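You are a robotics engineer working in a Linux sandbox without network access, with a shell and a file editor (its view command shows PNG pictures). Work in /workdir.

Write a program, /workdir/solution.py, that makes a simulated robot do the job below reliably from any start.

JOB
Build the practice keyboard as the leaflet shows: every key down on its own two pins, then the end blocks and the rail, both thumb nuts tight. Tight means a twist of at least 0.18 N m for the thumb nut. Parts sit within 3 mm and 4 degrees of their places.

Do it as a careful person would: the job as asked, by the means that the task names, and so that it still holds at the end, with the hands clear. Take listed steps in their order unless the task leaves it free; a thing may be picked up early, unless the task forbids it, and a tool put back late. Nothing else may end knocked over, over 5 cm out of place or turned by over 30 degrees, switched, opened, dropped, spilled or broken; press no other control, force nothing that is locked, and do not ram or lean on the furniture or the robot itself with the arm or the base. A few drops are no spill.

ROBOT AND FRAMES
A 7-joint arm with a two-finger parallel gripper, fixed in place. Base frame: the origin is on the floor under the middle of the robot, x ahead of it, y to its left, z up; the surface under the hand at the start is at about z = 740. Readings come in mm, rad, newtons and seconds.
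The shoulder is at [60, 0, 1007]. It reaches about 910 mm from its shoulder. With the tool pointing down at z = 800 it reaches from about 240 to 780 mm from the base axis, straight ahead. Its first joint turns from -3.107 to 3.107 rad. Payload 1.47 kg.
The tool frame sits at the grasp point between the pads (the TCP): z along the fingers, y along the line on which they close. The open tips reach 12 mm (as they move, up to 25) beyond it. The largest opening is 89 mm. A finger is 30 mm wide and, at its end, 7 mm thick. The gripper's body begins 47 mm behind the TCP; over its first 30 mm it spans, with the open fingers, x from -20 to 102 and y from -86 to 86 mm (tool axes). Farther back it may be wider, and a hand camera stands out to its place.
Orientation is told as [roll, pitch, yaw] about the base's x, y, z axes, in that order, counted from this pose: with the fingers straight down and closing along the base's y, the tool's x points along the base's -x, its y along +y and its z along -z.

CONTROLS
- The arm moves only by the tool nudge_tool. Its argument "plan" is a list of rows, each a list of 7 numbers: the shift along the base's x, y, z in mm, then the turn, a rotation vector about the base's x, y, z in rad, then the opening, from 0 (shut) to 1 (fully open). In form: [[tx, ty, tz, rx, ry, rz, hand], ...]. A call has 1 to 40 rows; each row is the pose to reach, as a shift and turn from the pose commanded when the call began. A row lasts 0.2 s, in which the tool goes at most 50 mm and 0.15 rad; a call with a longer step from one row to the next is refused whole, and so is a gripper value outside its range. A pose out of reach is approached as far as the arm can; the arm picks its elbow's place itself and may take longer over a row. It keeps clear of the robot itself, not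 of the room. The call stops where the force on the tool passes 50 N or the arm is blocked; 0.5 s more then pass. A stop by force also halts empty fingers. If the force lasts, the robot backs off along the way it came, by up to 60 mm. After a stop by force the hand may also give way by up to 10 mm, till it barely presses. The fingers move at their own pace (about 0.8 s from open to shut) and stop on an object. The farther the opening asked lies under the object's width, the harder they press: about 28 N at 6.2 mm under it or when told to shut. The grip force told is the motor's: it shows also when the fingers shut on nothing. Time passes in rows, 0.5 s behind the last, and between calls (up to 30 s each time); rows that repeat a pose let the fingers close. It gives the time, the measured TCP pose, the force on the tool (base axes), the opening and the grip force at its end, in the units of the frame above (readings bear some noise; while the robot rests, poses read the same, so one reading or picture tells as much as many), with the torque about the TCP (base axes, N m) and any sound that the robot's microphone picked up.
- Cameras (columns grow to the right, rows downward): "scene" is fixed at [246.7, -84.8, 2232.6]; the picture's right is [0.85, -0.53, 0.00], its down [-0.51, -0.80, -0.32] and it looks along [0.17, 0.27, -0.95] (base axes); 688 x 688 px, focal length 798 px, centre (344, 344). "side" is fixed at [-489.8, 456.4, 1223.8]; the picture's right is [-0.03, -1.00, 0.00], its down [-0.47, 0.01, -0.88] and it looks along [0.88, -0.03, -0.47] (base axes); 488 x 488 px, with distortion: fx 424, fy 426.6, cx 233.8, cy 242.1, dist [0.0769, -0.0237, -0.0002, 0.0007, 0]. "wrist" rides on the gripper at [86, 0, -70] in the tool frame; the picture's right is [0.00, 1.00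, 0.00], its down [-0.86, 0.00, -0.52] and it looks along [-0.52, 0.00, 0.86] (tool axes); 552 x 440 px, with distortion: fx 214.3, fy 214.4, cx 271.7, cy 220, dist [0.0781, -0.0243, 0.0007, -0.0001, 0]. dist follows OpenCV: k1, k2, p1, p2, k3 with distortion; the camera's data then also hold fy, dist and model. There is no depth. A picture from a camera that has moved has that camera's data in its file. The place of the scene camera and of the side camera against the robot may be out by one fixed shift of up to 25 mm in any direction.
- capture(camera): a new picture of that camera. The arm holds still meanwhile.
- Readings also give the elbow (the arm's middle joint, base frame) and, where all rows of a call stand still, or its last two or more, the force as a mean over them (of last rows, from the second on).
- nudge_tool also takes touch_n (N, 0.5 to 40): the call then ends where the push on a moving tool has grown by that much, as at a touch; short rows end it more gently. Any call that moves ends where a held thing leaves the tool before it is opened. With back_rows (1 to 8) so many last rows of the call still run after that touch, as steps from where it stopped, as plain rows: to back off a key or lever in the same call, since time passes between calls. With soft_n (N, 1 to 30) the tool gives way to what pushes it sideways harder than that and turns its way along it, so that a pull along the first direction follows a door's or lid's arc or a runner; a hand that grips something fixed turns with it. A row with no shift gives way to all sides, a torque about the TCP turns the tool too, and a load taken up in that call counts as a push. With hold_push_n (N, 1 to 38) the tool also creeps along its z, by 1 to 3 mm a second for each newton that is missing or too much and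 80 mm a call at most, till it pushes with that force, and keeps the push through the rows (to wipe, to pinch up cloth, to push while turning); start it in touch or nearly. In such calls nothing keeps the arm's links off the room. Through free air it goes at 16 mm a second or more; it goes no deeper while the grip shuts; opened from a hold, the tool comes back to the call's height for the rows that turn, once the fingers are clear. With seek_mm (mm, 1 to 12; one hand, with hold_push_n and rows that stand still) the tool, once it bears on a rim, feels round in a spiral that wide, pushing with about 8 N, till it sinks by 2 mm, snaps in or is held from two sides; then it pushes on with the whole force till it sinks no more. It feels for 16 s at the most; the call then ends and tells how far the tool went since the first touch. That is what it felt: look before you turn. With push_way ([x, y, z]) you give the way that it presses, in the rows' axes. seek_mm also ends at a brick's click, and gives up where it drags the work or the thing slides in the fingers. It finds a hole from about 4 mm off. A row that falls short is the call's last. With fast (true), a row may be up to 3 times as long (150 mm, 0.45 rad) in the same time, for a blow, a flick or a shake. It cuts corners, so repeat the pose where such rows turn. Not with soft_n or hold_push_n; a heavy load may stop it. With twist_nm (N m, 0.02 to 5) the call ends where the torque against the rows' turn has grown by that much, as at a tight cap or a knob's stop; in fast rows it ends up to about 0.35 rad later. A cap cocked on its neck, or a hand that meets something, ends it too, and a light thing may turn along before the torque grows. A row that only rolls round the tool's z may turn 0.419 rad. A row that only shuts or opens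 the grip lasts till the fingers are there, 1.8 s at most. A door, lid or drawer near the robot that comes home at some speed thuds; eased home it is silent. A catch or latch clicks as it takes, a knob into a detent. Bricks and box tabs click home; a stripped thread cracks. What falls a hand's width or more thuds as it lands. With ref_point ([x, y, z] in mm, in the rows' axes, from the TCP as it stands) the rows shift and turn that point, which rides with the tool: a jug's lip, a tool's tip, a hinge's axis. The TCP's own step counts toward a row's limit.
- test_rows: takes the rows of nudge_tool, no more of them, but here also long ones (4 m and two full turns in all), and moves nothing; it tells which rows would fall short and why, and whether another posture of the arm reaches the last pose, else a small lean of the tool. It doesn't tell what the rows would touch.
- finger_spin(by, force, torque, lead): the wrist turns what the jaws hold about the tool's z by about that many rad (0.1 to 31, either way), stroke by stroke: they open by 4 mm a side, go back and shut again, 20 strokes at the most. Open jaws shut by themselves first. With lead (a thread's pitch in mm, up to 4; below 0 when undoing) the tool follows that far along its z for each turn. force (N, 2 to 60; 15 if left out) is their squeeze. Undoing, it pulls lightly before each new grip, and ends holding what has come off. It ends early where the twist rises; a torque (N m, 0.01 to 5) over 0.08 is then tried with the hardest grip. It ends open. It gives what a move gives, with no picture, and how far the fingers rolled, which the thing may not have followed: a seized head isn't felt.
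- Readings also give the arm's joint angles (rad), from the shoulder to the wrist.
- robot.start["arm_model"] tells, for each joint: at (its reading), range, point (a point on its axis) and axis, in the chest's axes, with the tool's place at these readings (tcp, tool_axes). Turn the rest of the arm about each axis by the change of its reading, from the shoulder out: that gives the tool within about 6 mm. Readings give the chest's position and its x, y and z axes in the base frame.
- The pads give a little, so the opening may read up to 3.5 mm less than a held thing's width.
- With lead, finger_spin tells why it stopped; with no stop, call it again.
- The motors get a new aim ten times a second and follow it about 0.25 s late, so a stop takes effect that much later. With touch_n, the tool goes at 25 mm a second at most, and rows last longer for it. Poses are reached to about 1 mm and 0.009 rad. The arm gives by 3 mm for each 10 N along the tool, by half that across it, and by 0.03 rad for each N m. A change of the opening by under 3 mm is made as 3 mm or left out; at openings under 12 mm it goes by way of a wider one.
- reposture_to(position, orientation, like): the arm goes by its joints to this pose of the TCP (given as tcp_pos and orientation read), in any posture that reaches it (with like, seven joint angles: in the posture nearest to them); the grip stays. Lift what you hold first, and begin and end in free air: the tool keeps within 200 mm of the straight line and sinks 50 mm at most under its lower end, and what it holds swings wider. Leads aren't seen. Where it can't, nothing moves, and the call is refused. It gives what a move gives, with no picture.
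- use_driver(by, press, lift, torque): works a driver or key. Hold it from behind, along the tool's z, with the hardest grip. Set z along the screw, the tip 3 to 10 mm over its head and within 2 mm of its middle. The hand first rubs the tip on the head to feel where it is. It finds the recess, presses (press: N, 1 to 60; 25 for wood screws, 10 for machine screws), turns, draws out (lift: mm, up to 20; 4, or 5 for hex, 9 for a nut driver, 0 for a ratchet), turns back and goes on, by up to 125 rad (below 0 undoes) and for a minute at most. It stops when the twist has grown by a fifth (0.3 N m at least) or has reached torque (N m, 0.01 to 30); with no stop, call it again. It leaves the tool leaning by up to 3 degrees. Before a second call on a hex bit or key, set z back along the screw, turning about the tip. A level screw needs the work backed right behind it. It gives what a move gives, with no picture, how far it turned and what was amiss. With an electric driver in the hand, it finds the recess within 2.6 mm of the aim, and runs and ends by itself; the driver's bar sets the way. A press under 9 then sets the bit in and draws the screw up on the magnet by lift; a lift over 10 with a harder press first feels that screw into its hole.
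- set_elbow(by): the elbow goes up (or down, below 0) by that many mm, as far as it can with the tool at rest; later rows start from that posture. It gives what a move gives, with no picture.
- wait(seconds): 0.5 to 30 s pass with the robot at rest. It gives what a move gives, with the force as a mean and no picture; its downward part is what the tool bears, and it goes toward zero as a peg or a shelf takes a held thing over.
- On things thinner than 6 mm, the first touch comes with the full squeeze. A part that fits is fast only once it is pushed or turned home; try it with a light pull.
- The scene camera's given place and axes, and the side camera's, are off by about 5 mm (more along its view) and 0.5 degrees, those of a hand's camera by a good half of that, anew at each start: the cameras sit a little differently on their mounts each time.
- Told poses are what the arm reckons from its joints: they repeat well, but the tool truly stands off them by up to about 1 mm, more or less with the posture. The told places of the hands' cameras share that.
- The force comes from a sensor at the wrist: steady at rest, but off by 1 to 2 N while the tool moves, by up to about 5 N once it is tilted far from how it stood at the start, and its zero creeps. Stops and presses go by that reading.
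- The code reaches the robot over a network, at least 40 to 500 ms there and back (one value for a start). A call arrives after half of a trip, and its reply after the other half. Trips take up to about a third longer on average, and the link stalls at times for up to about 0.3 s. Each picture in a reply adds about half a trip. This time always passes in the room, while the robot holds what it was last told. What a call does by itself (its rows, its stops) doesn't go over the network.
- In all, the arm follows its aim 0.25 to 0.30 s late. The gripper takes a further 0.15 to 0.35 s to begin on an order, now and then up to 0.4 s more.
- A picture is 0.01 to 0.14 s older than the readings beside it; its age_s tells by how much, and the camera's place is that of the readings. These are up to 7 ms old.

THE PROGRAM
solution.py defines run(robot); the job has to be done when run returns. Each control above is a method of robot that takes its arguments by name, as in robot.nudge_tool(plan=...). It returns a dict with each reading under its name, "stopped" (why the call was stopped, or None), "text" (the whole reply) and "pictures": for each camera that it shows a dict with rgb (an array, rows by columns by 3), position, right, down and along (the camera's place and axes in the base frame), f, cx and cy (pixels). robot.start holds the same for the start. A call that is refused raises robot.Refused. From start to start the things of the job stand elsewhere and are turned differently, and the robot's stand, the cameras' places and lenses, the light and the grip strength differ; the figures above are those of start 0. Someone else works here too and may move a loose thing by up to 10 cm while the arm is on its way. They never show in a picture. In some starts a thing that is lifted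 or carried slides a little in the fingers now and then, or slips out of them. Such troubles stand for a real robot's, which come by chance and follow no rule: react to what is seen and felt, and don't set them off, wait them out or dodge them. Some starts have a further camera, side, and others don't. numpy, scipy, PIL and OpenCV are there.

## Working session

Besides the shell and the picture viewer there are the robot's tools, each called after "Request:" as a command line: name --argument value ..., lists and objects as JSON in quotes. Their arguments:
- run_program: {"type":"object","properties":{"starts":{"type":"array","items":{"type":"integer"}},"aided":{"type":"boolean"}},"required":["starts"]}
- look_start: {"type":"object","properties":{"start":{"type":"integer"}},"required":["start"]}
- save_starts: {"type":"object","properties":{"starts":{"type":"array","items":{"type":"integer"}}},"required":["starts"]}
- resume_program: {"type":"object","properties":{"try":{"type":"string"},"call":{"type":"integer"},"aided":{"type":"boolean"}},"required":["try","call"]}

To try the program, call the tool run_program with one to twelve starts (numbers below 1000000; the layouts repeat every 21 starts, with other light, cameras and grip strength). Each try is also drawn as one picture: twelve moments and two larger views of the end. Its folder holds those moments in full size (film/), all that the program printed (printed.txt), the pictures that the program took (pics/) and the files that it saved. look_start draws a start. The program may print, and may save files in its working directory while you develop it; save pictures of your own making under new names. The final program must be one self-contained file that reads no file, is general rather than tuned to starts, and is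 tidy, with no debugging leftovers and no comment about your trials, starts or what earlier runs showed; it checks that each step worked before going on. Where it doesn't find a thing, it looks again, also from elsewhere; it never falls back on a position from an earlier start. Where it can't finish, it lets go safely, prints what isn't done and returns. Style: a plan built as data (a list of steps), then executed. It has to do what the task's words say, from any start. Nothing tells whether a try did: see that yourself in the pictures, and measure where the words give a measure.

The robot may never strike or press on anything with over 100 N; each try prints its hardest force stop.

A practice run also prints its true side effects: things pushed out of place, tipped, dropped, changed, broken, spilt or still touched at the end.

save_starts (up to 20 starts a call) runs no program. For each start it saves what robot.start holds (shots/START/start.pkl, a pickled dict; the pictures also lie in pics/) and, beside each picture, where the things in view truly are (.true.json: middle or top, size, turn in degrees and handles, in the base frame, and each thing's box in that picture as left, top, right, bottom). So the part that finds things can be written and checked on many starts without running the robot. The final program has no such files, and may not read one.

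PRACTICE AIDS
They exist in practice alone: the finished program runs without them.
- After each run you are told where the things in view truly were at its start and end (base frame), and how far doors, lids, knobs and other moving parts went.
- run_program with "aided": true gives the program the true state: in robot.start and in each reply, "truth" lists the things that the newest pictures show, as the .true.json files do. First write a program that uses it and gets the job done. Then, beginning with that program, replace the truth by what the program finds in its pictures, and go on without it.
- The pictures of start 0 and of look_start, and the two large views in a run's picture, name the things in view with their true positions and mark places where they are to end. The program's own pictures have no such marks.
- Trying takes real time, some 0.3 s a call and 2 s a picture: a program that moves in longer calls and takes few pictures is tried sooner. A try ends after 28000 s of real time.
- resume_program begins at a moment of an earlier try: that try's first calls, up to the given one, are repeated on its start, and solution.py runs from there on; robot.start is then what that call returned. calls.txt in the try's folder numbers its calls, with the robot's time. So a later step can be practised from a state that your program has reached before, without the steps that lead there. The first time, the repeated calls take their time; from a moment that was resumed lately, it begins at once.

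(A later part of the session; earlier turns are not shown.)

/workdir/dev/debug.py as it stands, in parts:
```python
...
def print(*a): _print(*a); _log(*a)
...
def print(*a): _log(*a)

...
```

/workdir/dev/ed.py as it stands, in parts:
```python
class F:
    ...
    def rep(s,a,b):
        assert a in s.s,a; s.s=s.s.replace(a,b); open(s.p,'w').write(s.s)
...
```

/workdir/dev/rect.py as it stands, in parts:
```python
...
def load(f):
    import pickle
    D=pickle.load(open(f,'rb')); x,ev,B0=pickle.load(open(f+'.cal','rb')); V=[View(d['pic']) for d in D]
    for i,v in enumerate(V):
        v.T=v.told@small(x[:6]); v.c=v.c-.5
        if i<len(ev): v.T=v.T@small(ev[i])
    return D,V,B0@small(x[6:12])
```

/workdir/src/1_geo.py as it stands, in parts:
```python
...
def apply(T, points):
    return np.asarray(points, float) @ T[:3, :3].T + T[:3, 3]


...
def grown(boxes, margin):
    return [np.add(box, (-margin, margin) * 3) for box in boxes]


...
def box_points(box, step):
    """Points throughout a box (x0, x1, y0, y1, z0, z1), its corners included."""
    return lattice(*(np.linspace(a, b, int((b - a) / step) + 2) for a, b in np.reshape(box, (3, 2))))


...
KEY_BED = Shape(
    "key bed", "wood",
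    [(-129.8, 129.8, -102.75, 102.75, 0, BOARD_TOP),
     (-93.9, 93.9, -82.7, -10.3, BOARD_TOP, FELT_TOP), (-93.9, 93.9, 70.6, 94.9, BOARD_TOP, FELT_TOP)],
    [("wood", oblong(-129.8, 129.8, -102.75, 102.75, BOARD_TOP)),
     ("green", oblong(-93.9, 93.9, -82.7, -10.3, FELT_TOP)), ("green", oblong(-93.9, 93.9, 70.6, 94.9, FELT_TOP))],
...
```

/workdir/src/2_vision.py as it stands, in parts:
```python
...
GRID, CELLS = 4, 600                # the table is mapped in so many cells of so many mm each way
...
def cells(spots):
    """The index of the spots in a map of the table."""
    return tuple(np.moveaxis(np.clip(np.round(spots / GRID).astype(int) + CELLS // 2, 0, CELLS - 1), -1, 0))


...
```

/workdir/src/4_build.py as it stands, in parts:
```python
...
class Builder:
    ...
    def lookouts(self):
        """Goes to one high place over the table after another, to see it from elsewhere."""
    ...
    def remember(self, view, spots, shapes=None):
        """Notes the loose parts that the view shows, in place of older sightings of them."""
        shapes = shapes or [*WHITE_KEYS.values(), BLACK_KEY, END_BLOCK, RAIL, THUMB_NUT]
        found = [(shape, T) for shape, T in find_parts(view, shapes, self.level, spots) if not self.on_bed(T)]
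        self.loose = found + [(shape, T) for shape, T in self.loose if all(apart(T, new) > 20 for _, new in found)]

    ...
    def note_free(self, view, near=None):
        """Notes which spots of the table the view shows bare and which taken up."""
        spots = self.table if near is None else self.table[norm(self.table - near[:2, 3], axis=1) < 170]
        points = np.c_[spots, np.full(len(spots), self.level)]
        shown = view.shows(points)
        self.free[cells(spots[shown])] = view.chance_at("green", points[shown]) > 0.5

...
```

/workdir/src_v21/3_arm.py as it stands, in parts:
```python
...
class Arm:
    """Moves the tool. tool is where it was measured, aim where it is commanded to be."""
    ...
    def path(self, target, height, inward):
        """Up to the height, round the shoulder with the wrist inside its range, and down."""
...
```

```bash
cd /workdir && cat src/3_arm.py; cat dev/debug.py dev/build.py dev/x_drop.py
```

```text
# ---------------------------------------------------------------------------- the arm

DOWN = np.diag([-1.0, 1.0, -1.0, 1.0])                      # the tool at orientation [0, 0, 0]
FULL_OPENING = 89.0
ROW_SHIFT, ROW_TURN, MOST_ROWS = 45.0, 0.135, 40
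CAMERA_MOUNT = pose((86.25, 0, -70), turn_of(np.array([[0, -0.8559, -0.5172], [1, 0, 0], [0, -0.5172, 0.8559]])))


def tip_depth(opening):
    """How far the finger tips reach beyond the TCP; the fingers swing on 55 mm links."""
    return np.sqrt(55.0 ** 2 - (opening / 2 - 9) ** 2) - 30


def hand_boxes(opening):
    """The hand, without its camera, as boxes in the tool frame."""
    inner, tip = opening / 2, tip_depth(opening)
    fingers = [(-16, 16, inner - 0.5, inner + 9, -60, tip + 1), (-21, 21, inner, inner + 16, -60, tip - 18),
               (-24, 24, inner + 2, inner + 44, -80, tip - 40)]
    mirrored = [(x0, x1, -y1, -y0, z0, z1) for x0, x1, y0, y1, z0, z1 in fingers]
    return fingers + mirrored + [(-40, 42, -66, 66, -150, -46)]


@cache
def hand_points(opening, fine=False):
    """Points throughout the hand and its camera; the fine ones also ring the wrist joint, which may be on any side."""
    boxes = hand_boxes(opening) + [(40, 110, -30, 30, -130, -47), (-50, 50, -50, 50, -260, -150)]
    points = [box_points(box, (box[3] - box[2]) ** 0.6 if fine else 45) for box in boxes]
    return np.vstack(points + [disc(0, 0, -245, radius, 48) for radius in (80, 100, 120) if fine])


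def finger_tips(opening):
    return lattice((-15, 15), (-opening / 2 - 7, opening / 2 + 7), [tip_depth(opening)])


class Kinematics:
    """The arm's geometry, to tell beforehand which poses it reaches and how."""

    def __init__(self, start):
        model = start["arm_model"]
        chest = pose(start["chest position"], turn_of(np.array(start["chest axes"]).T))
        self.zero, self.limits = np.array(model["at"]), np.array(model["range"])
        self.points = apply(chest, model["point"])
        self.axes = np.array(model["axis"]) @ chest[:3, :3].T
        self.axes /= norm(self.axes, axis=1, keepdims=True)
        self.tool = chest @ pose(model["tcp"], turn_of(np.array(model["tool_axes"]).T))
        self.shoulder, elbow, wrist = self.points[[1, 3, 5]]
        self.stretch = norm(elbow - self.shoulder) + norm(wrist - elbow)
        x, y, self.wrist_z = apply(inv(self.tool), wrist)
        self.wrist_offset = np.hypot(x, y)

    def forward(self, joints):
        """The tool's pose, and each joint's point and axis."""
        T, points, axes = np.eye(4), [], []
        for point, axis, angle in zip(self.points, self.axes, joints - self.zero):
            points.append(T[:3, :3] @ point + T[:3, 3])
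            axes.append(T[:3, :3] @ axis)
            turn = pose(turn=axis * angle)
            turn[:3, 3] = point - turn[:3, :3] @ point
            T = T @ turn
        return T @ self.tool, np.array(points), np.array(axes)

    def spare_reach(self, T):
        x, y, z = apply(inv(T), self.shoulder)
        return self.stretch - np.hypot(np.hypot(x, y) - self.wrist_offset, z - self.wrist_z)

    def polar(self, T):
        """Bearing and radius from the shoulder, height, wrist twist, and the lean about the tool's x and y."""
        x, y = T[:2, 3] - self.shoulder[:2]
        bearing = np.arctan2(y, x)
        R = T @ DOWN
        axis = np.cross(R[2, :3], (0, 0, 1))
        lean = axis / (norm(axis) + 1e-12) * np.arctan2(norm(axis), R[2, 2])
        twist = wrap(np.pi + bearing - yaw_of(R @ pose(turn=-lean)))
        return np.array([bearing, np.hypot(x, y), T[2, 3], twist, -lean[0], lean[1]])

    def from_polar(self, bearing, radius, height, twist=0.0, lean_x=0.0, lean_y=0.0):
        return (flat(*self.shoulder[:2], 0, bearing) @ flat(radius, 0, height, np.pi - twist) @ DOWN
                @ pose(turn=(lean_x, lean_y, 0)))

    def within_reach(self, bearing, radius, *others):
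        """As from_polar, but drawn in towards the shoulder as far as the arm's length requires."""
        while radius > 300 and self.spare_reach(self.from_polar(bearing, radius, *others)) < 9:
            radius -= 5
        return self.from_polar(bearing, radius, *others)

    def closer(self, joints, T, mobility, rows=6):
        """One step from these joint angles towards the pose (with rows=3, its place only), and the miss before it."""
        tool, points, axes = self.forward(joints)
        low, high = self.limits[:, 0] + 0.07, self.limits[:, 1] - 0.07
        miss = np.r_[(T - tool)[:3, 3] / 300, turn_of(T @ inv(tool))][:rows]
        mobility = mobility * np.where((joints <= low) | (joints >= high), 0.02, 1)
        rates = np.vstack([np.cross(axes, tool[:3, 3] - points).T / 300, axes.T])[:rows] * mobility
        step = mobility * (rates.T @ np.linalg.solve(rates @ rates.T + 1e-5 * np.eye(rows), miss))
        return np.clip(joints + step * 0.4 / max(np.abs(step).max(), 0.4), low, high), np.abs(miss).max()

    def solve(self, T, last=0.0):
        """Joint angles that reach T with the elbow well up, or None.

        The last joint has a gap in its range. There it keeps to the side of the angle last, and
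        the elbow swings aside to make up for what is missing.
        """
        if self.spare_reach(T) < 7:
            return None
        bearing, _, _, twist, _, _ = self.polar(T)
        other = twist - np.sign(twist) * 2 * np.pi
        twists = [other, twist] if abs(twist) > 3.05 and last * twist < 0 else [twist, other][:1 + (abs(twist) > 2.4)]
        for twist, swing in product(twists, (0, 1, 1.6) if abs(twist) > 2.8 else (0,)):
            swing *= np.sign(twist)
            joints = np.array([bearing + swing, 0.4, -swing, 1.5, 0, 1.1, np.clip(twist, -2.98, 2.98)])
            for _ in range(50):
                joints, miss = self.closer(joints, T, np.array([1, 1, 0.15, 1, 1, 1, 1]))
                if miss < 1e-3:
                    break
            if miss < 1e-3 and abs(joints[2] + swing) < 0.9 and abs(joints[1] * np.sin(joints[2])) < 0.7:
                return joints
        return None

    def postures(self, start, end):
        """Joint angles by which the arm gets from one posture to another while the TCP stays about the latter's."""
        goal, postures = self.forward(end)[0], []
        for joints in np.linspace(start, end, int(np.abs(end - start).max() / 0.9) + 2)[1:]:
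            for _ in range(8):
                joints, _ = self.closer(joints, goal, np.array([1, 1, 1, 1, 0.1, 0.1, 0.1]), 3)
            postures.append(joints)
        return postures


class Arm:
    """Moves the tool. tool is where it was measured, aim where it is commanded to be."""

    def __init__(self, robot):
        self.robot = robot
        self.kinematics = Kinematics(robot.start)
        self.hand = 1.0
        self.note(robot.start)

    def note(self, reply):
        self.reply = reply
        self.tool = pose(reply["tcp_pos"], Rotation.from_euler("xyz", reply["orientation"]).as_rotvec()) @ DOWN
        self.aim = self.tool
        self.joints = np.array(reply["joint angles"])
        self.opening = reply["gripper_width"]

    def follow(self, poses, **options):
        """Runs through the poses, a row each; tells whether nothing stopped it."""
        for first in range(0, len(poses), MOST_ROWS):
            rows = poses[first:first + MOST_ROWS]
            plan = [[*map(float, (T - self.aim)[:3, 3]), *map(float, turn_of(T @ inv(self.aim))), self.hand]
                    for T in rows]
            self.note(self.robot.nudge_tool(plan=plan, **options))
            shift, turn = norm((self.tool - rows[-1])[:3, 3]), norm(turn_of(self.tool @ inv(rows[-1])))
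            if self.reply["stopped"] or "out of reach" in self.reply["text"] and (shift > 3 or turn > 0.03):
                return False
            if shift < 2.5 and turn < 0.02:
                self.aim = between(rows[-1], self.tool, 0.25)
        return True

    @staticmethod
    def rows(start, end, step=ROW_SHIFT):
        count = int(max(norm((end - start)[:3, 3]) / step, norm(turn_of(end @ inv(start))) / ROW_TURN)) + 1
        return [between(start, end, (i + 1) / count) for i in range(count)]

    def move(self, *targets, step=ROW_SHIFT):
        """Goes straight from target to target through free air."""
        poses = [self.aim]
        for target in targets:
            poses += self.rows(poses[-1], target, step)
        if not self.follow(poses[1:]):
            raise Trouble(f"a move was stopped: {self.reply['stopped'] or 'out of reach'}")

    def feel_to(self, target, force, step=5.0):
        """Goes straight to the target; tells whether it got there without a touch of that force."""
        return self.follow(self.rows(self.aim, target, step), touch_n=force)

    def rise_to(self, height, step=ROW_SHIFT):
        bearing, radius, now, *turns = self.kinematics.polar(self.aim)
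        if now < height - 1:
            stages = min(now + 30, height), height
            self.move(*(self.kinematics.within_reach(bearing, radius, z, *turns) for z in stages), step=step)

    def settle(self, target, spots, within):
        """Closes in on the target till the spots (tool frame) are that near to their places.

        The arm leaves out steps of under a millimetre or half a degree, so it backs off and
        comes in again, a little differently each time.
        """
        for k in range(14):
            miss = norm((apply(target, spots) - apply(self.tool, spots))[:, :2], axis=1)
            if (miss < np.multiply(within, 1 + 0.05 * k)).all() and abs((self.tool - target)[2, 3]) < 1.2:
                return
            away = pose((2.2 * np.cos(2.4 * k), 2.2 * np.sin(2.4 * k), 1.5)) @ target
            self.move(away @ pose(turn=(0, 0, (0.013 + 0.001 * k) * (-1) ** k)), target, step=10)

    def aim_jaws(self, opening):
        """Sets the opening that the next rows ask for."""
        self.hand = float(np.clip(opening / FULL_OPENING, 0, 1))

    def jaws(self, opening):
        self.aim_jaws(opening)
        self.follow([self.aim] * 2)

    def path(self, target, height, inward):
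        """Up to the height, round the shoulder with the wrist inside its range, and down."""
        start, end = self.kinematics.polar(self.aim), self.kinematics.polar(target)
        start[3] = self.joints[6] + wrap(start[3] - self.joints[6])
        joints = self.kinematics.solve(target, self.joints[6])
        if joints is None:
            raise Trouble("a pose is out of reach")
        end[3] = joints[6] + wrap(end[3] - joints[6])
        start[2] = end[2] = max(height, min(start[2], end[2]))
        stations = [start, end]
        if inward:
            radius = max(min(start[1], end[1]) - inward, 300)
            stations[1:1] = [np.r_[s[0], radius, s[2:]] for s in (start, end)]
        marks = [self.aim, self.kinematics.within_reach(*start)]
        for a, b in zip(stations, stations[1:]):
            swing, out, _, twist, *lean = b - a
            turn = abs(swing - twist) + norm(lean)
            count = int(max(np.hypot(swing * max(a[1], b[1]), out) / ROW_SHIFT, turn / ROW_TURN)) + 1
            marks += [self.kinematics.within_reach(*(a + (b - a) * (i + 1) / count)) for i in range(count)]
        return [row for a, b in zip(marks, marks[1:]) for row in self.rows(a, b)] + self.rows(marks[-1], target, 25)

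    def reposture(self, joints):
        """Goes to about these joint angles; tells whether it did."""
        tool = self.kinematics.forward(joints)[0]
        orientation = Rotation.from_matrix((tool @ DOWN)[:3, :3]).as_euler("xyz")
        try:
            self.note(self.robot.reposture_to(position=tool[:3, 3].tolist(), orientation=orientation.tolist(),
                                              like=joints.tolist()))
        except self.robot.Refused:
            return False
        return not self.reply["stopped"]

    def solids(self):
        """The arm and the hand as (pose, boxes), for what they hide."""
        points = np.vstack([self.kinematics.forward(self.joints)[1][[0, 1, 3, 5]], apply(self.tool, (0, 0, -100))])
        links = np.vstack([np.linspace(a, b, 6) for a, b in zip(points, points[1:])])
        return [(np.eye(4), [np.repeat(point, 2) + (-85, 85) * 3 for point in links]),
                (self.tool, hand_boxes(self.opening))]


# ---- development patches (not part of the final program)
import pickle as _pk, os as _os, sys as _sys, time as _time
_N=[0]; _LOG=open('log.txt','w'); _print=print
def _log(*a): _print(*a,file=_LOG,flush=True)
def print(*a): _print(*a); _log(*a)
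_adjust=adjust
def adjust(views,shape,arrange,spread,reaches):
    T,x,share=_adjust(views,shape,arrange,spread,reaches)
    f=_sys._getframe(1)
    while f.f_code.co_name in('refine','<listcomp>','<genexpr>','<lambda>'): f=f.f_back
    who=f.f_code.co_name
    v=views[0]
    _log('      fit',getattr(v,'n',-1),who,shape.name,np.round(x,2).tolist(),round(share,2))
    v.__dict__.setdefault('fits',[]).append((who,shape.name,T,share))
    _dump(v)
    return T,x,share
def _dump(v):
    if hasattr(v,'n'):
        B=_B[0]; held=getattr(B,'held',None)
        _pk.dump(dict(pic=v.pic,camera=v.camera,tool=v.tool,green=v.green,solids=v.solids,fits=getattr(v,'fits',[]),bed=getattr(B,'bed',None),level=getattr(B,'level',None),held=held and (held.shape.name,held.sitting),opening=B.arm.opening),open(f'v{v.n:03d}.pkl','wb'))
_init=View.__init__
def _vinit(self,picture,camera,green,tool=None):
    _init(self,picture,camera,green,tool); _N[0]+=1; self.n=_N[0]; self.green=green
    self.pic={k:v for k,v in picture.items() if k!='rgb'}; self.pic['jpg']=cv2.imencode('.jpg',picture['rgb'],[cv2.IMWRITE_JPEG_QUALITY,97,cv2.IMWRITE_JPEG_SAMPLING_FACTOR,0x111111])[1]; _dump(self)
    f=_sys._getframe(2); _log('    view',self.n,f.f_code.co_name,'t',_B[0].arm.reply['clock'],'call',_C[0])
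View.__init__=_vinit
_C=[0]
class _Count:
    def __init__(s,r): s.r=r; s.start=r.start; s.Refused=r.Refused
    def __getattr__(s,n):
        def f(**k): _C[0]+=1; return getattr(s.r,n)(**k)
        return f
_B=[None]; _binit=Builder.__init__
def _b(self,robot): _B[0]=self; _binit(self,_Count(robot))
Builder.__init__=_b
_note=Arm.note
def _n(self,r):
    _note(self,r)
    std=('clock','tcp_pos','orientation','ft_','gripper_w','finger_f','joint','elbow','chest','mean force','stopped','stops so far')
    extra=[l for l in r['text'].split('\n') if not l.startswith(std)]
    if r['stopped'] or extra: _log('      !',r['clock'],'call',_C[0],[n for n in [_sys._getframe(k).f_code.co_name for k in (2,3,4)] if n[0]!='_'][:2],(r['stopped'] or '').replace('the force on the tool changed by as much as was asked','touch').split('; the commanded')[0],extra,np.round(r['tcp_pos'],1),r['ft_force'],r['gripper_width'])
Arm.note=_n
_ti=Trouble.__init__
def _t(self,*a): _ti(self,*a); _log('      TROUBLE',a,_B[0].arm.reply['clock'] if _B[0] else '','call',_C[0])
Trouble.__init__=_t
_settle=Arm.settle
def _s(self,target,spots,within):
    c=_C[0]; _settle(self,target,spots,within); _log('      settle',_C[0]-c,np.round((apply(self.tool,spots)-apply(target,spots))[:,:2],2).tolist())
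Arm.settle=_s
_SH={s.name:s for s in [*WHITE_KEYS.values(),BLACK_KEY,END_BLOCK,RAIL,THUMB_NUT]}
_co=Builder.carry_out
_LAST=[None]
def _c(self,step):
    if _LAST[0] is step: return _co(self,step)
    _LAST[0]=step
    _log('== step',step.name,'call',_C[0],'t',self.arm.reply['clock'],'real',round(_time.time()-_T0))
    st={k:getattr(self,k) for k in('green','scene_camera','mount','level','bed','leaflet','table','free','kinematics')}
    st['kinematics']=st['kinematics'].__dict__; st['loose']=[(s.name,T) for s,T in self.loose]; st['done']=[d.name for d in self.done]; st['hand']=self.arm.hand
    _pk.dump(st,open(f'state{_C[0]}.pkl','wb'))
    return _co(self,step)
Builder.carry_out=_c; _T0=_time.time()
_tr=Builder.travel
def _t2(self,target):
    c=_C[0]; _tr(self,target); q=self.kinematics.solve(self.arm.aim,self.arm.joints[6])
    _log('      travel',_C[0]-c,np.round(self.kinematics.polar(target),2).tolist(),'dq',None if q is None else np.round(self.arm.joints-q,1).tolist())
Builder.travel=_t2
_rp=Arm.reposture
def _r2(self,j):
    q=self.joints; r=_rp(self,j); _log('      reposture'+('' if r else ' NOTE REFUSED'),np.round(q,1).tolist(),np.round(j,1).tolist(),np.round(self.joints,1).tolist()); return r
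Arm.reposture=_r2
_ft=Arm.feel_to
def _f2(self,*a,**k):
    r=_ft(self,*a,**k); B=_B[0]
    if _sys._getframe(1).f_code.co_name=='lower': _log('      reached',round(B.held_height(),1),'k',_sys._getframe(1).f_locals['k'],'of',round(_sys._getframe(1).f_locals['enough']-2.5,1))
    return r
Arm.feel_to=_f2
_mh=Builder.measure_held
def _m2(self,view):
    g=self.held.sitting; r=_mh(self,view); d=inv(g)@self.held.sitting
    if norm(d[:3,3])>1.5 or norm(turn_of(d))>0.02: _log('      SLID',np.round(d[:3,3],1).tolist(),np.round(turn_of(d),3).tolist(),'opening',self.arm.opening,'view',view.n)
    if not r: _log('      NOTE not measured',view.n)
    return r
Builder.measure_held=_m2
def print(*a): _log(*a)

_fa=find_anyhow
def find_anyhow(clues,shape,near,level,relief):
    t=_time.time(); sc,T=_fa(clues,shape,near,level,relief); B=_B[0]
    _pk.dump(dict(views=[c.view.n for c in clues],shape=shape.name,near=near,level=level,clutter=B.clutter,bed=B.bed,table=B.table,leaflet=B.leaflet,loose=[(s.name,P) for s,P in B.loose],done=[(d.shape.name,d.seat) for d in B.done],T=T,score=sc),open(f'f{clues[0].view.n:03d}.pkl','wb'))
    _log('      NOTE found',clues[0].view.n,shape.name,round(sc,2),np.round(T[:3,3]-(0,0,level)).tolist(),'up',np.round(T[2,:3],2).tolist(),'yaw',round(float(np.degrees(np.arctan2(T[1,1],T[0,1])))),'s',round(_time.time()-t))
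    return sc,T
Builder_take=Builder.take
def _tk(self,g):
    k=[i for i,r in enumerate([*g.shape.lying,g.shape.standing]) if r is g.rest]
    if self.astray: _log('      NOTE take for rest',k,np.round(self.kinematics.polar(g.tool),2).tolist(),round(g.width,1))
    Builder_take(self,g)
Builder.take=_tk

_tc=Builder.touch
def _tc2(self,s,*a):
    p=_tc(self,s,*a)
    if not a: _log('      NOTE touch error',round(p,1),'level',round(self.level,1))
    return p
Builder.touch=_tc2
_ph=Builder.press_home
def _ph2(self,step):
    p=_ph(self,step); _log('   seat',step.name,*_SEAT,round(p,1)); return p
Builder.press_home=_ph2
_SEAT=[0,0]; _rf=refine
def refine(view,shape,T,spread,*a):
    R,share=_rf(view,shape,T,spread,*a)
    if spread is IN_SEAT: h=[(0,y,0) for y in shape.holes]; _SEAT[:]=round(norm((apply(R,h)-apply(T,h))[:,:2],axis=1).max(),2),round(share,2)
    return R,share
import sys,glob,pickle,base64,zlib
s=''.join(open(f).read() for f in sorted(glob.glob('/workdir/src/*.py')))
for a in sys.argv[1:]:
    if ':' in a:   # resume:RUN:CALL
        _,r,c=a.split(':'); r,_,st=r.partition('_'); d=glob.glob(f'/workdir/runs/{int(r):03d}_start{st or "*"}')[0]
        s+=f"\n_STATE={base64.b64encode(zlib.compress(open(f'{d}/state{c}.pkl','rb').read()))!r}\n_C[0]={c}\n"+open('/workdir/dev/resume.py').read()
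    else: s+=open(f'/workdir/dev/{a}.py').read()
open('/workdir/solution.py','w').write(s)
compile(s,'s','exec')

_fit=Builder.fit; _DROPPED=set()
_WHICH=['key C','key E','key G','key B','key high C','key C sharp','key F sharp','key A sharp','left end block','right end block','rail','left thumb nut','right thumb nut']
def _fit2(self,step):
    if step.name in _WHICH and step.name not in _DROPPED:
        _DROPPED.add(step.name); r=np.random.default_rng(int(abs(self.robot.start['tcp_pos'][1]))+len(_DROPPED)*1000)
        step.seat=min((w for w in step.shape.ways(step.seat) if tilt_of(w)<0.1),key=lambda s:abs(self.kinematics.polar(self.bed@s@HOLD)[3]))
        end=self.tool_for(step,STUD_TOP+14); rows=self.free_way(end)
        on=[i for i,T in enumerate(rows) if self.on_bed(T,15)]; i=int(r.choice(on)); T=rows[i].copy(); T[:2,3]+=r.uniform(-20,20,2)
        self.travel(T); self.arm.aim_jaws(self.arm.opening+25); self.arm.follow([self.arm.aim]*4)
        _log('      NOTE let fall at',np.round(apply(inv(self.bed),T[:3,3])).tolist(),'yaw',round(float(np.degrees(yaw_of(inv(self.bed)@T@self.held.sitting)))))
        self.wrist_view(); raise Trouble('test')
    _fit(self,step)
Builder.fit=_fit2
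```

```bash
cd /workdir && cat dev/resume.py dev/rep.py dev/ed.py dev/find.py; cat /tmp/d4.py; ls runs | tail -15; nproc
```

```text
import base64 as _b64, zlib as _zl
_st=_pk.loads(_zl.decompress(_b64.b64decode(_STATE)))
Kinematics.__init__=lambda self,start: self.__dict__.update(_st['kinematics'])
_plan=make_plan
make_plan=lambda: [s for s in _plan() if s.name not in _st['done']]
def _b2(self,robot):
    _B[0]=self; tc,tp=table_colour,told_pose; g=globals(); g['table_colour']=g['told_pose']=lambda x:None
    r=_Count(robot); r.start=dict(r.start,pictures=dict(scene=dict(rgb=0),wrist=dict(rgb=0))); _binit(self,r); g['table_colour'],g['told_pose']=tc,tp
    for k,v in _st.items():
        if k not in('kinematics','hand'): setattr(self,k,v)
    self.loose=[(_SH[n],T) for n,T in _st['loose']]; self.done=[s for s in _plan() if s.name in _st['done']]; self.arm.hand=_st['hand']
Builder.__init__=_b2; Builder.survey=lambda self: None
import sys,glob,re
for r in sys.argv[1:]:
  r,_,s=r.partition('_')
  for d in sorted(glob.glob(f'/workdir/runs/{int(r):03d}_start{s or "*"}')):
    L=open(d+'/log.txt').read().split('\n'); print('##',d.split('/')[-1]); cur=last=''; seats=[]; out=[]
    for i,l in enumerate(L):
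        if l.startswith('== step'): cur=re.sub(r'== step (.*) call (\d+).*',r'\1@\2',l); last=l; n=0
        elif l.startswith('   seat'): seats.append('/'.join(l.split()[-3:]))
        elif 'reached' in l:
            w=l.split()
            if float(w[1])>float(w[5])+2.5 or w[3]!='0': out.append((cur,f'reached {w[1]} k{w[3]}'))
        elif 'fingers rolled' in l: out.append((cur,re.sub(r".*rolled: ([-\d.]*).*",r"\1",l)[:4]+'T'*('torque asked' in l)))
        elif re.search('TROUBLE|SLID|NOT IN|reposture|Not done|NOTE',l): out.append((cur,re.sub(r'reposture \[.*','rp',re.sub(r"TROUBLE .*left the tool.*call","DROP",l.strip())).replace('TROUBLE ','')[:110]))
        elif l.startswith('      !') and not re.search("press_home|'touch'|'lower'|tighten|_f2|stops so far|fingers rolled|put_down.*touch|left the tool",l): out.append((cur,re.sub(r"\[\] |stopped in |\[[-\d., ]*\] [\d.]*$|'","",l.strip())[:130]))
        elif 'view' in l and re.search('lay_down|find_bed|sightings',l): out.append((cur,' '.join(l.split()[1:3])))
    prev=None; out=[o for i,o in enumerate(out) if not(i and 'sightings' in o[1] and 'sightings' in out[i-1][1] and i+1<len(out) and 'sightings' in out[i+1][1])]
    for c,t in out:
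        print(('\n  '+c+':' if c!=prev else ' |'),t,end=''); prev=c
    a=[[float(x) for x in t.split('/')] for t in seats] or [[0,0,0]]; print('\n  seats',len(seats),'max miss',max(x[0] for x in a),'min share',min(x[1] for x in a),'proud',min(x[2] for x in a),max(x[2] for x in a),end=''); print('  last',last[8:],'|',L[-2][:60])
class F:
    def __init__(s,n): import glob; s.p=glob.glob(f'/workdir/src/{n}_*.py')[0]; s.s=open(s.p).read()
    def rep(s,a,b):
        assert a in s.s,a; s.s=s.s.replace(a,b); open(s.p,'w').write(s.s)
    def sub(s,a,b,new):
        i=s.s.index(a); j=s.s.index(b,i) if b else len(s.s); s.s=s.s[:i]+new+s.s[j:]; open(s.p,'w').write(s.s)
import sys; sys.path.insert(0,'/workdir/dev')
from show import *
class St: pass
def loadfind(r,n):
    d=pickle.load(open(f'{rundir(r)}/f{int(n):03d}.pkl','rb')); B=Builder.__new__(Builder)
    for k in('bed','table','leaflet','level'): setattr(B,k,d[k])
    B.clutter=d.get('clutter',np.zeros((0,2))); B.relief=np.zeros((CELLS,CELLS)); B.loose=[(SH[s],T) for s,T in d['loose']]; B.done=[]
    for s,T in d['done']: st=St(); st.shape=SH[s]; st.seat=T; B.done.append(st)
    d['vs']=[loadview(r,k) for k in d['views']]; d['B']=B; known=B.surfaces(True); d['clues']=[Clues(v,*known) for v in d['vs']]; d['S']=SH[d['shape']]
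    return d
def crop(d,T,half=None,size=400,kinds=('rgb',),outline=True):
    S=d['S']; out=[]
    for kind in kinds:
      for c in d['clues']:
        v=c.view; uv=v.project(apply(T,S.body(3))); m=(uv.min(0)+uv.max(0))/2; h=half or max(np.ptp(uv,axis=0).max()/2+12,22); s=size/2/h
        M=np.array([[s,0,size/2-s*m[0]],[0,s,size/2-s*m[1]]])
        if kind=='rgb': src=np.clip(255*(v.image/255)**0.7,0,255).astype(np.uint8)[:,:,::-1]
        else: src=cv2.applyColorMap(np.clip(128+50*c.gain[list(LOOKS).index(kind)],0,255).astype(np.uint8),cv2.COLORMAP_JET)
        im=cv2.warpAffine(src,M,(size,size),flags=cv2.INTER_CUBIC)
        if outline:
            for p in v.project(apply(T,S.rim[in_sight(v,S,T)])): cv2.circle(im,tuple(np.round((M@np.r_[p,1])*8).astype(int)),7,(255,255,0),-1,cv2.LINE_AA,3)
        out.append(im)
    return out
import sys,time,re; sys.path.insert(0,'/workdir/dev')
from find import *
fs=[f for r in sys.argv[1:] for f in sorted(glob.glob(f'/workdir/runs/{r}/f*.pkl'))]
for f in fs:
    r=re.sub(r'0*(\d+)_start',r'\1_',f.split('/')[-2]); n=int(f.split('/')[-1][1:-4])
    if r=='22_4' and n>127 or r=='22_8' and n>100 or r=='22_9' and n>101: continue
    d=loadfind(r,n); B=d['B']
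    if (r,n)==('22_4',127): B.loose.append((WHITE_KEYS['high C'],flat(524,519,B.level,np.radians(-132)))); known=B.surfaces(True); d['clues']=[Clues(v,*known) for v in d['vs']]
    B.map_relief(True); t=time.time(); sc,T=find_anyhow(d['clues'],d['S'],d['near'],d['level'],B.relief); off=min(d['S'].distance(w,d['T']) for w in d['S'].ways(T))
    print(r,n,d['shape'][:5],round(d['score'],2),'->',round(sc,2),*((T[:3,3].round(),T[2,:3].round(2),'off',round(off)) if off>4 else ()),end=' | ',flush=True)
print(round(time.time()-t))
017_start17
018_start0
018_start12
018_start13
018_start2
018_start5
018_start6
019_start17
020_start5
021_start1
021_start13
021_start6
022_start4
022_start8
022_start9
2
```

```bash
cd /workdir && for r in 22_4 22_8 22_9; do python3 dev/rep.py $r | cut -c1-200 | head -60; done
```

```text
## 022_start4

  : NOTE touch error 0.3 level 739.3
  key C@19: ('it is no longer where it was seen',) 55.0 call 24 | NOTE let fall at [-134.0, 18.0, 135.0] yaw -22 | ('test',) 80.7 call 42 | NOTE found 16 C 1.63 [331.0, 540.0, 21.0] up [0.02, -0.0, -1
  key E@165: NOTE let fall at [-55.0, -1.0, 119.0] yaw 0 | ('test',) 383.0 call 179 | NOTE found 56 E 0.27 [373.0, 439.0, 65.0] up [0.58, -0.04, -0.81] yaw 45 s 7 | rp | rp | rp | rp | ('the E is nowh
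  key G@386: 120 sightings | NOTE let fall at [-30.0, -4.0, 135.0] yaw 7 | ('test',) 885.3 call 403 | NOTE found 127 G 1.52 [524.0, 518.0, -1.0] up [-0.01, 0.0, 1.0] yaw -44 s 8 | NOTE found 131 G 2.0
  seats 4 max miss 0.71 min share 0.97 proud -0.1 0.2  last key G call 386 t 854.4 real 727 | Not done: key G, key A, key B, key high C, key C sharp, key 
## 022_start8

  : rp | rp | NOTE touch error 1.7 level 738.7
  key C@22: SLID [-0.1, -1.9, 2.7] [-0.034, -0.001, -0.006] opening 12.9 view 11 | NOTE let fall at [-90.0, -4.0, 135.0] yaw 0 | ('test',) 114.3 call 55 | NOTE found 19 C 0.83 [524.0, 227.0, 33.0] up 
  key E@192: NOTE let fall at [-13.0, -9.0, 135.0] yaw 7 | ('test',) 399.5 call 206 | NOTE found 58 E 0.44 [512.0, 147.0, 50.0] up [-0.8, 0.11, -0.59] yaw 0 s 7 | NOTE take for rest [1] [0.27, 472.79,
  key G@297: NOTE let fall at [-9.0, 17.0, 135.0] yaw 0 | ('test',) 608.1 call 311 | rp | rp | NOTE found 88 G 0.71 [541.0, 146.0, 46.0] up [0.05, 0.03, 1.0] yaw -1 s 8 | NOTE take for rest [0] [0.3, 
  key B@403: 113 sightings | 127 sightings | ('no B is to be seen upright on the table',) 861.1 call 432 | NOTE found 129 B 0.01 [735.0, -67.0, 68.0] up [0.92, 0.29, 0.26] yaw 114 s 7 | NOTE found 134
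  seats 6 max miss 0.68 min share 0.89 proud -0.1 0.7  last key B call 403 t 794.5 real 691 | Not done: key B, key high C, key C sharp, key D sharp, key F
## 022_start9

  : NOTE touch error 0.9 level 739.0
  key C@19: NOTE let fall at [-85.0, -12.0, 135.0] yaw 0 | ('test',) 71.2 call 33 | NOTE found 14 C 0.75 [347.0, 399.0, 39.0] up [0.91, 0.14, 0.4] yaw 47 s 7 | NOTE take for rest [3] [0.94, 517.81, 80
  key E@204: NOTE let fall at [73.0, -9.0, 135.0] yaw 23 | ('test',) 459.7 call 218 | NOTE found 65 E 0.55 [456.0, 294.0, 28.0] up [-0.89, 0.0, 0.46] yaw 71 s 7 | NOTE take for rest [1] [0.67, 518.17,
  seats 2 max miss 0.64 min share 0.95 proud -0.1 0.3  last key E call 204 t 437.5 real 392 | Not done: key E, key F, key G, key A, key B, key high C, key
```

```bash
cd /workdir && ls shots/10/pics shots/10 && python3 - <<'E'
import cv2,numpy as np,glob
ims=[]
for i in (10,11,14,15,19,20):
    f=glob.glob(f'shots/{i}/pics/*scene.png')[0]; im=cv2.imread(f); ims.append(cv2.resize(im[60:600,74:614],(540,540)))
cv2.imwrite('pics/m.png',np.vstack([np.hstack(ims[:3]),np.hstack(ims[3:])]))
E
```

```text
shots/10:
pics
start.pkl

shots/10/pics:
000_scene.json
000_scene.png
000_scene.true.json
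000_side.json
000_side.png
000_side.true.json
000_wrist.json
000_wrist.png
000_wrist.true.json
```

View /workdir/pics/m.png

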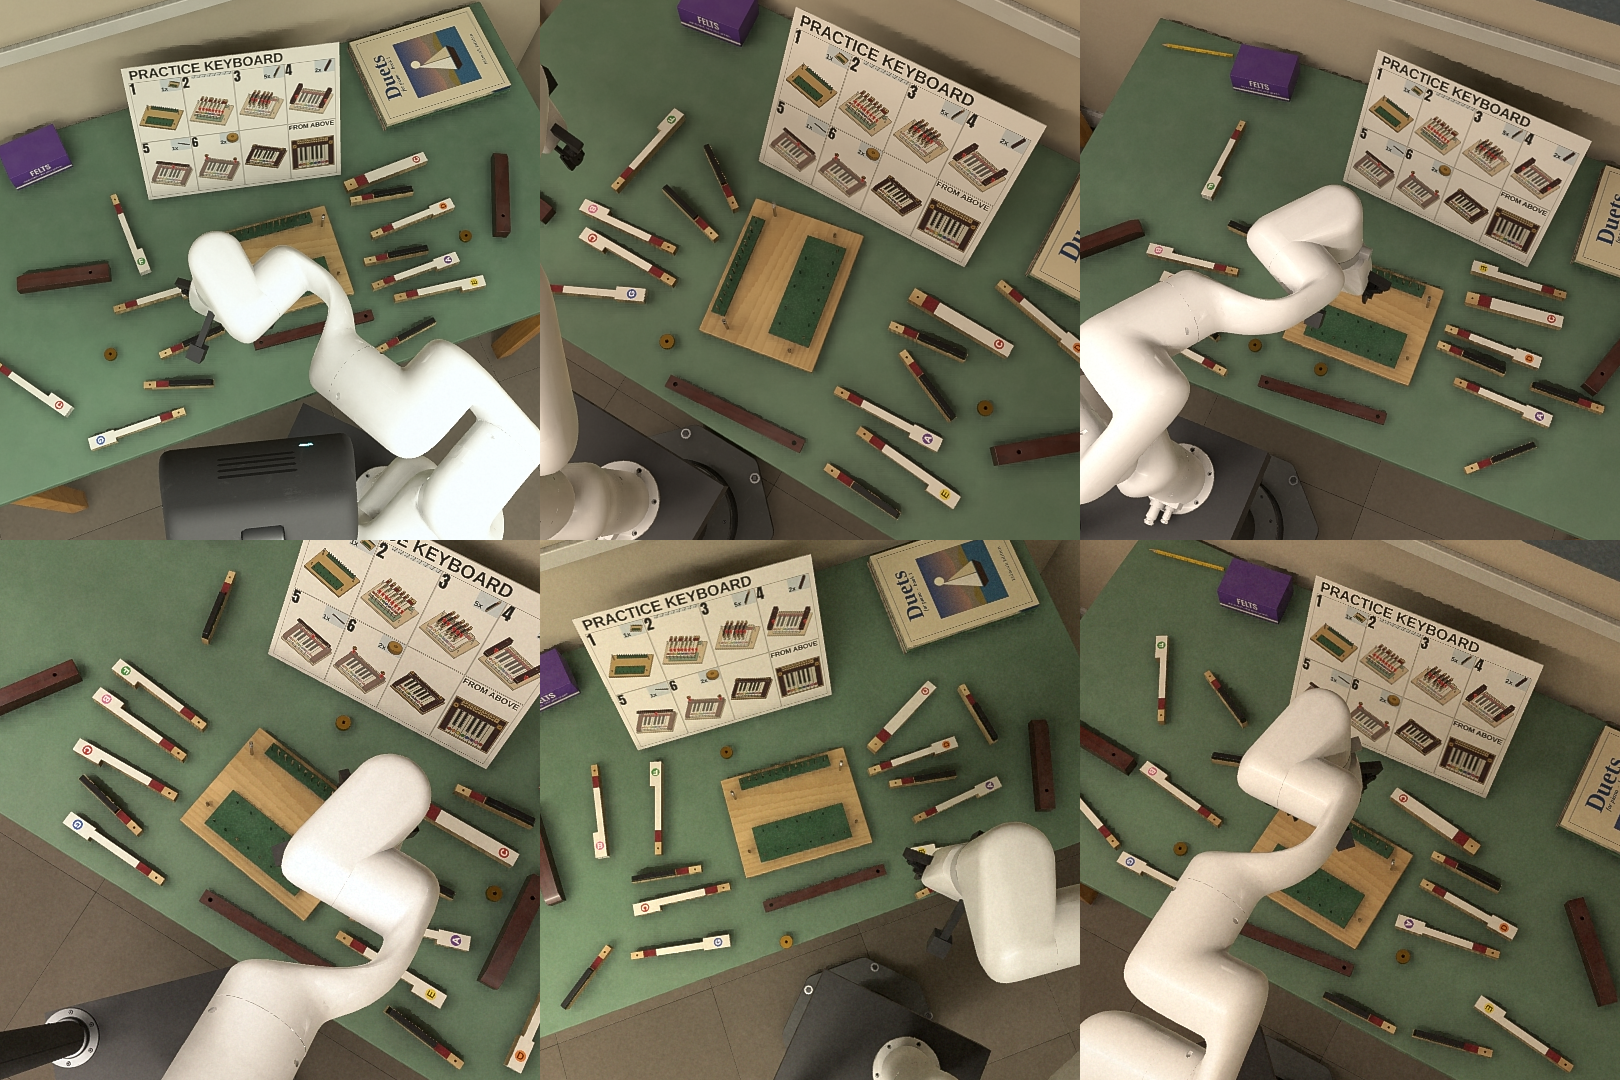

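```bash
cd /workdir && awk '/== step key E/{f=1} f' runs/022_start9/log.txt | grep -v "   fit " | cut -c1-190 | head -70
```

```text
== step key E call 204 t 437.5 real 392
      travel 1 [0.21, 489.81, 874.94, -2.21, -0.0, 0.0] dq [0.3, 0.0, -0.3, 0.0, 0.1, -0.0, -0.0]
    view 60 examine t 441.9 call 206
      travel 1 [0.2, 490.5, 874.94, -2.21, -0.0, 0.0] dq [0.3, 0.0, -0.3, 0.0, 0.1, -0.0, -0.0]
    view 61 take t 446.0 call 209
    view 62 held_view t 454.3 call 215
      travel 1 [0.63, 497.32, 874.94, -0.58, 0.0, -0.0] dq [0.3, 0.0, -0.3, 0.0, 0.1, -0.0, -0.1]
      NOTE let fall at [73.0, -9.0, 135.0] yaw 23
    view 63 _fit2 t 459.7 call 218
      TROUBLE ('test',) 459.7 call 218
key E: test
      travel 1 [0.84, 498.72, 874.94, 0.03, -0.0, 0.0] dq [0.2, 0.0, -0.3, 0.0, 0.1, -0.0, -0.0]
    view 64 seen_in_place t 466.4 call 222
      travel 1 [0.71, 468.5, 868.07, -2.22, -0.0, -0.15] dq [0.1, 0.0, -0.1, 0.0, 0.0, -0.0, -0.0]
    view 65 look_around t 471.5 call 224
      travel 1 [0.69, 533.33, 868.07, -0.74, -0.0, -0.15] dq [0.2, 0.0, -0.3, -0.0, 0.1, -0.0, -0.1]
    view 66 look_around t 475.5 call 226
      travel 1 [0.56, 530.27, 868.07, 0.73, -0.0, -0.15] dq [0.4, 0.0, -0.5, -0.0, 0.2, 0.0, -0.1]
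    view 67 look_around t 479.5 call 228
      travel 1 [0.55, 464.89, 868.07, 2.23, -0.0, -0.15] dq [0.7, 0.0, -0.7, -0.0, 0.1, 0.0, -0.1]
    view 68 look_around t 483.5 call 230
      NOTE found 65 E 0.55 [456.0, 294.0, 28.0] up [-0.89, 0.0, 0.46] yaw 71 s 7
      NOTE take for rest [1] [0.67, 518.17, 792.17, -0.56, -0.48, 0.0] 20.0
      travel 1 [0.67, 518.17, 874.94, -0.56, -0.48, 0.0] dq [0.4, 0.0, -0.5, 0.0, 0.1, -0.1, -0.1]
    view 69 held_view t 507.9 call 237
    view 70 put_down t 507.9 call 238
      travel 1 [-0.02, 563.45, 874.94, 1.03, -0.0, 0.0] dq [0.7, 0.1, -0.8, -0.0, 0.4, 0.1, -0.3]
    view 71 held_view t 515.1 call 240
      ! 525.6 call 243 ['feel_to', 'put_down'] stopped in row 20: touch [] [623.7 -10.5 769.7] [-1.1, 0.8, 0.5] 20.1
      reposture [0.8, 0.4, -1.0, 2.0, 0.6, 0.9, 1.8] [0.4, 0.2, -0.5, 2.0, 0.4, 0.8, 1.9] [0.4, 0.2, -0.5, 2.0, 0.4, 0.8, 1.9]
      reposture [0.4, 0.2, -0.5, 2.0, 0.4, 0.8, 1.9] [-0.1, 0.2, 0.0, 2.0, 0.2, 0.8, 2.1] [-0.0, 0.2, -0.0, 2.0, 0.2, 0.8, 2.1]
      travel 4 [-0.03, 524.72, 868.07, 2.23, -0.0, -0.15] dq [0.0, -0.0, -0.0, 0.0, 0.0, -0.0, -0.0]
    view 72 look_around t 538.0 call 250
      travel 1 [-0.02, 590.13, 868.07, 0.74, -0.0, -0.15] dq [-0.1, 0.0, 0.2, -0.0, -0.1, 0.0, 0.1]
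    view 73 look_around t 542.0 call 252
      travel 1 [0.09, 593.2, 868.07, -0.74, -0.0, -0.15] dq [-0.3, 0.0, 0.4, -0.0, -0.2, 0.0, 0.1]
    view 74 look_around t 546.0 call 254
      travel 1 [0.11, 528.31, 868.07, -2.23, -0.0, -0.15] dq [-0.7, 0.1, 0.7, -0.0, -0.3, 0.1, 0.2]
    view 75 look_around t 550.0 call 256
      NOTE found 72 E 2.39 [617.0, 22.0, 7.0] up [-1.0, 0.0, -0.02] yaw -60 s 7
      NOTE take for rest [4] [-0.05, 576.75, 771.22, -2.15, -0.0, 0.79] 20.0
      travel 1 [-0.05, 576.75, 874.94, -2.15, -0.0, 0.79] dq [-0.3, 0.1, 0.7, 0.0, -0.5, -0.1, 0.2]
    view 76 held_view t 571.9 call 263
    view 77 put_down t 571.9 call 264
      travel 2 [-0.1, 559.98, 934.69, 2.69, -0.0, -0.79] dq [-0.3, 0.0, 0.3, 0.0, -0.0, -0.0, 0.0]
    view 78 held_view t 585.8 call 267
      ! 593.9 call 270 ['feel_to', 'put_down'] stopped in row 21: touch [] [617.6 -56.2 889.2] [-0.2, -0.1, 0.4] 20.1
      NOTE take for rest [0] [-0.12, 591.4, 889.47, 1.11, -0.0, -0.79] 12.8
      travel 1 [-0.12, 581.4, 992.94, 1.11, -0.0, -0.79] dq [-0.1, -0.0, 0.2, 0.0, -0.2, -0.1, 0.1]
    view 79 held_view t 613.2 call 279
    view 80 put_down t 613.2 call 280
      travel 1 [-0.05, 553.62, 874.94, 0.82, -0.0, 0.79] dq [-0.0, 0.0, 0.1, 0.0, -0.0, 0.0, 0.0]
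    view 81 held_view t 619.5 call 282
      ! 629.8 call 285 ['feel_to', 'put_down'] stopped in row 21: touch [] [612.7 -29.7 769.8] [-1.0, 0.3, 0.5] 12.9
      travel 1 [-0.18, 560.0, 868.07, 2.24, -0.0, -0.15] dq [-0.1, 0.0, 0.1, 0.0, -0.1, -0.0, 0.0]
    view 82 look_around t 639.8 call 289
      travel 1 [-0.18, 625.42, 868.07, 0.74, -0.0, -0.15] dq [-0.2, 0.0, 0.3, 0.0, -0.2, -0.0, 0.1]
    view 83 look_around t 643.8 call 291
      travel 1 [-0.07, 628.5, 868.07, -0.75, -0.0, -0.15] dq [-0.3, 0.1, 0.5, -0.0, -0.4, 0.1, 0.2]
    view 84 look_around t 647.8 call 293
      reposture [-0.8, 0.5, 0.9, 1.9, -0.7, 0.9, -1.8] [-0.4, 0.4, 0.5, 1.9, -0.4, 0.9, -1.9] [-0.4, 0.4, 0.4, 1.9, -0.4, 0.9, -1.9]
      reposture [-0.4, 0.4, 0.4, 1.9, -0.4, 0.9, -1.9] [-0.0, 0.3, -0.0, 1.9, -0.2, 0.9, -2.1] [-0.0, 0.3, 0.0, 1.9, -0.2, 0.9, -2.1]
      travel 4 [-0.06, 563.58, 868.07, -2.23, -0.0, -0.15] dq [-0.0, -0.0, 0.0, 0.0, -0.0, 0.0, 0.0]
    view 85 look_around t 656.2 call 298
      NOTE found 82 E 2.09 [649.0, -72.0, 1.0] up [0.02, -0.01, 1.0] yaw 130 s 7
      travel 1 [-0.12, 592.96, 874.94, -2.39, -0.0, 0.0] dq [-0.1, -0.0, 0.1, 0.0, -0.0, -0.0, 0.0]
    view 86 examine t 665.5 call 300
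      travel 1 [-0.12, 592.68, 874.94, -2.39, -0.0, 0.0] dq [-0.1, 0.0, 0.1, -0.0, -0.0, 0.0, 0.0]
    view 87 take t 669.8 call 303
      ! 678.2 call 308 ['move', 'take'] stopped in row 5: the held thing left the tool [] [648.6 -71.9 872.6] [-0.5, 0.5, 0.0] 0.0
```

```bash
cd /workdir && awk '/== step key E/{f=1} f' runs/022_start9/log.txt | grep -v "   fit \|travel\|view \|reposture" | cut -c1-170 | sed -n 15,32p; python3 - <<'E'
import pickle,numpy as np,cv2,glob
st=pickle.load(open('runs/022_start9/state204.pkl','rb')); h=cv2.convexHull(st['table'].astype(np.float32)); print(cv2.approxPolyDP(h,15,True)[:,0], cv2.pointPolygonTest(h,(649.,-72.),True))
E
```

```text
      TROUBLE ('a move was stopped: stopped in row 5: the held thing left the tool; the commanded pose is now the measured one',) 678.2 call 308
key E: a move was stopped: stopped in row 5: the held thing left the tool; the commanded pose is now the measured one
      NOTE found 88 E 2.2 [661.0, -60.0, 8.0] up [-1.0, 0.0, -0.03] yaw 122 s 7
      NOTE take for rest [1] [-0.08, 609.07, 768.43, -2.21, -0.0, 0.0] 20.0
      ! 745.5 call 332 ['feel_to', 'put_down'] stopped in row 21: touch [] [634.2 -52.4 768.1] [-0.3, 0.0, 0.3] 20.1
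      NOTE found 95 E 2.4 [642.0, -44.0, 7.0] up [-1.0, 0.0, -0.01] yaw -70 s 8
      NOTE take for rest [4] [-0.17, 600.2, 771.22, -2.09, -0.0, 0.79] 20.0
      TROUBLE ('the way was cut short: stopped in row 4: the held thing left the tool; the commanded pose is now the measured one',) 792.7 call 351
key E: the way was cut short: stopped in row 4: the held thing left the tool; the commanded pose is now the measured one
      ! 793.9 call 352 ['jaws', 'recover']  ['heard: thud'] [639.6 -95.6 983.8] [0.1, 0.7, -0.3] 0.0
      NOTE found 101 E 0.0 [418.0, 109.0, 81.0] up [-0.91, 0.37, 0.17] yaw -8 s 7
      TROUBLE ('the E is nowhere to be seen',) 865.4 call 380
key E: the E is nowhere to be seen
      NOTE found 114 E 0.0 [440.0, 132.0, 87.0] up [0.23, 0.47, -0.85] yaw -14 s 8
      TROUBLE ('the E is nowhere to be seen',) 942.5 call 408
key E: the E is nowhere to be seen
      NOTE found 127 E 0.0 [451.0, 136.0, 79.0] up [-0.61, 0.34, 0.72] yaw -14 s 8
      TROUBLE ('the E is nowhere to be seen',) 1021.5 call 438
[[1076.   12.]
 [1044.  276.]
 [ 928.  552.]
 [ 712.  812.]
 [ 524.  944.]
 [ 416.  996.]
 [  84.  996.]
 [-220.  696.]
 [ 696. -232.]
 [ 944. -120.]] 79.90306627407988
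```

```bash
cd /workdir && python3 - <<'E'
import sys; sys.path.insert(0,'dev')
from ed import F
f=F(4)
f.rep("""MOST_DOUBTS = 3 ""","""INLAND = 150.0                  # so far from the table's edge a part is put down, if there is room
MOST_DOUBTS = 3 """)
f.rep("""class Builder:
    def __init__(self, robot):
        self.robot, self.arm = robot, Arm(robot)
""","""class Builder:
    def __init__(self, robot, plan):
        self.robot, self.plan, self.arm = robot, plan, Arm(robot)
""")
f.rep("""        self.free = np.zeros((CELLS, CELLS), bool)          # where the table was seen bare
""","""        self.free = np.zeros((CELLS, CELLS), bool)          # where the table was last seen bare
        self.ever_free = np.zeros((CELLS, CELLS), bool)     # where it was seen bare at some time
""")
f.rep("""    def surfaces(self, with_loose):
        \"\"\"Points on the table and on what is known to stand on it, and their colours.\"\"\"
""","""    def table_map(self):
        \"\"\"A map that is 1 on the table and 0 off it.\"\"\"
        table = np.zeros((CELLS, CELLS), np.uint8)
        table[cells(self.table)] = 1
        return table

    def under_bed(self, margin):
        return cells(apply(self.bed, box_points(grown(KEY_BED.boxes, margin)[0][:4].tolist() + [0, 0], 2))[:, :2])

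    def clutter(self):
        \"\"\"Which spots of the table are under or next to broad things that are not of the kit.\"\"\"
        covered = self.table_map() * ~self.ever_free
        covered[self.under_bed(25)] = 0
        return cv2.dilate(cv2.erode(covered, np.ones((13, 13))), np.ones((23, 23)))[cells(self.table)] > 0

    def surfaces(self, with_loose):
        \"\"\"Points on the table and on what is known to stand on it, and their colours.\"\"\"
""")
f.rep("""        things = [(np.c_[self.table, np.full(len(self.table), self.level)], "green"), (apply(self.bed, pins), "any")]
""","""        things = [(on_level(self.table, self.level), np.where(self.clutter(), "any", "green")),
                  (apply(self.bed, pins), "any")]
""")
f.rep("""        self.remember(scene, self.table)
        self.note_free(scene)

""","""        self.take_stock(scene)

    def take_stock(self, scene):
        \"\"\"Notes the parts and the bare table, and looks with the arm elsewhere while some parts are missing.\"\"\"
        for _ in chain([None], islice(self.lookouts(), 3)):
            self.remember(scene, self.table)
            self.note_free(scene)
            scene = None

""")
E
grep -n "np.full(len" src/*.py
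```

```text
src/1_geo.py:158:        colours = np.full(len(points), self.stuff, object)
src/2_vision.py:146:    spots = spots[view.chance_at(colour, np.c_[spots, np.full(len(spots), level + shape.height)]) > 0.45]
src/2_vision.py:153:    places = np.vstack([np.c_[spots + anchor_y * np.array([np.sin(yaw), -np.cos(yaw)]), np.full(len(spots), yaw)]
src/2_vision.py:191:    places = np.vstack([np.c_[spots, np.full(len(spots), yaw)] for yaw in np.arange(0, 2 * np.pi, 0.09)])
src/2_vision.py:235:    return spots[sample(table, view.project(np.c_[spots, np.full(len(spots), level)])) > 0.5]
src/4_build.py:372:            strength[cells(self.table)] = clues.for_any_of(shape, np.c_[self.table, np.full(len(self.table), self.level + 10)])
src/4_build.py:648:        points = np.c_[spots, np.full(len(spots), self.level)]
src/4_build.py:674:        places = np.vstack([np.c_[middles, np.full(len(middles), yaw)] for yaw in np.arange(0, 2 * np.pi, np.pi / 18)])
```

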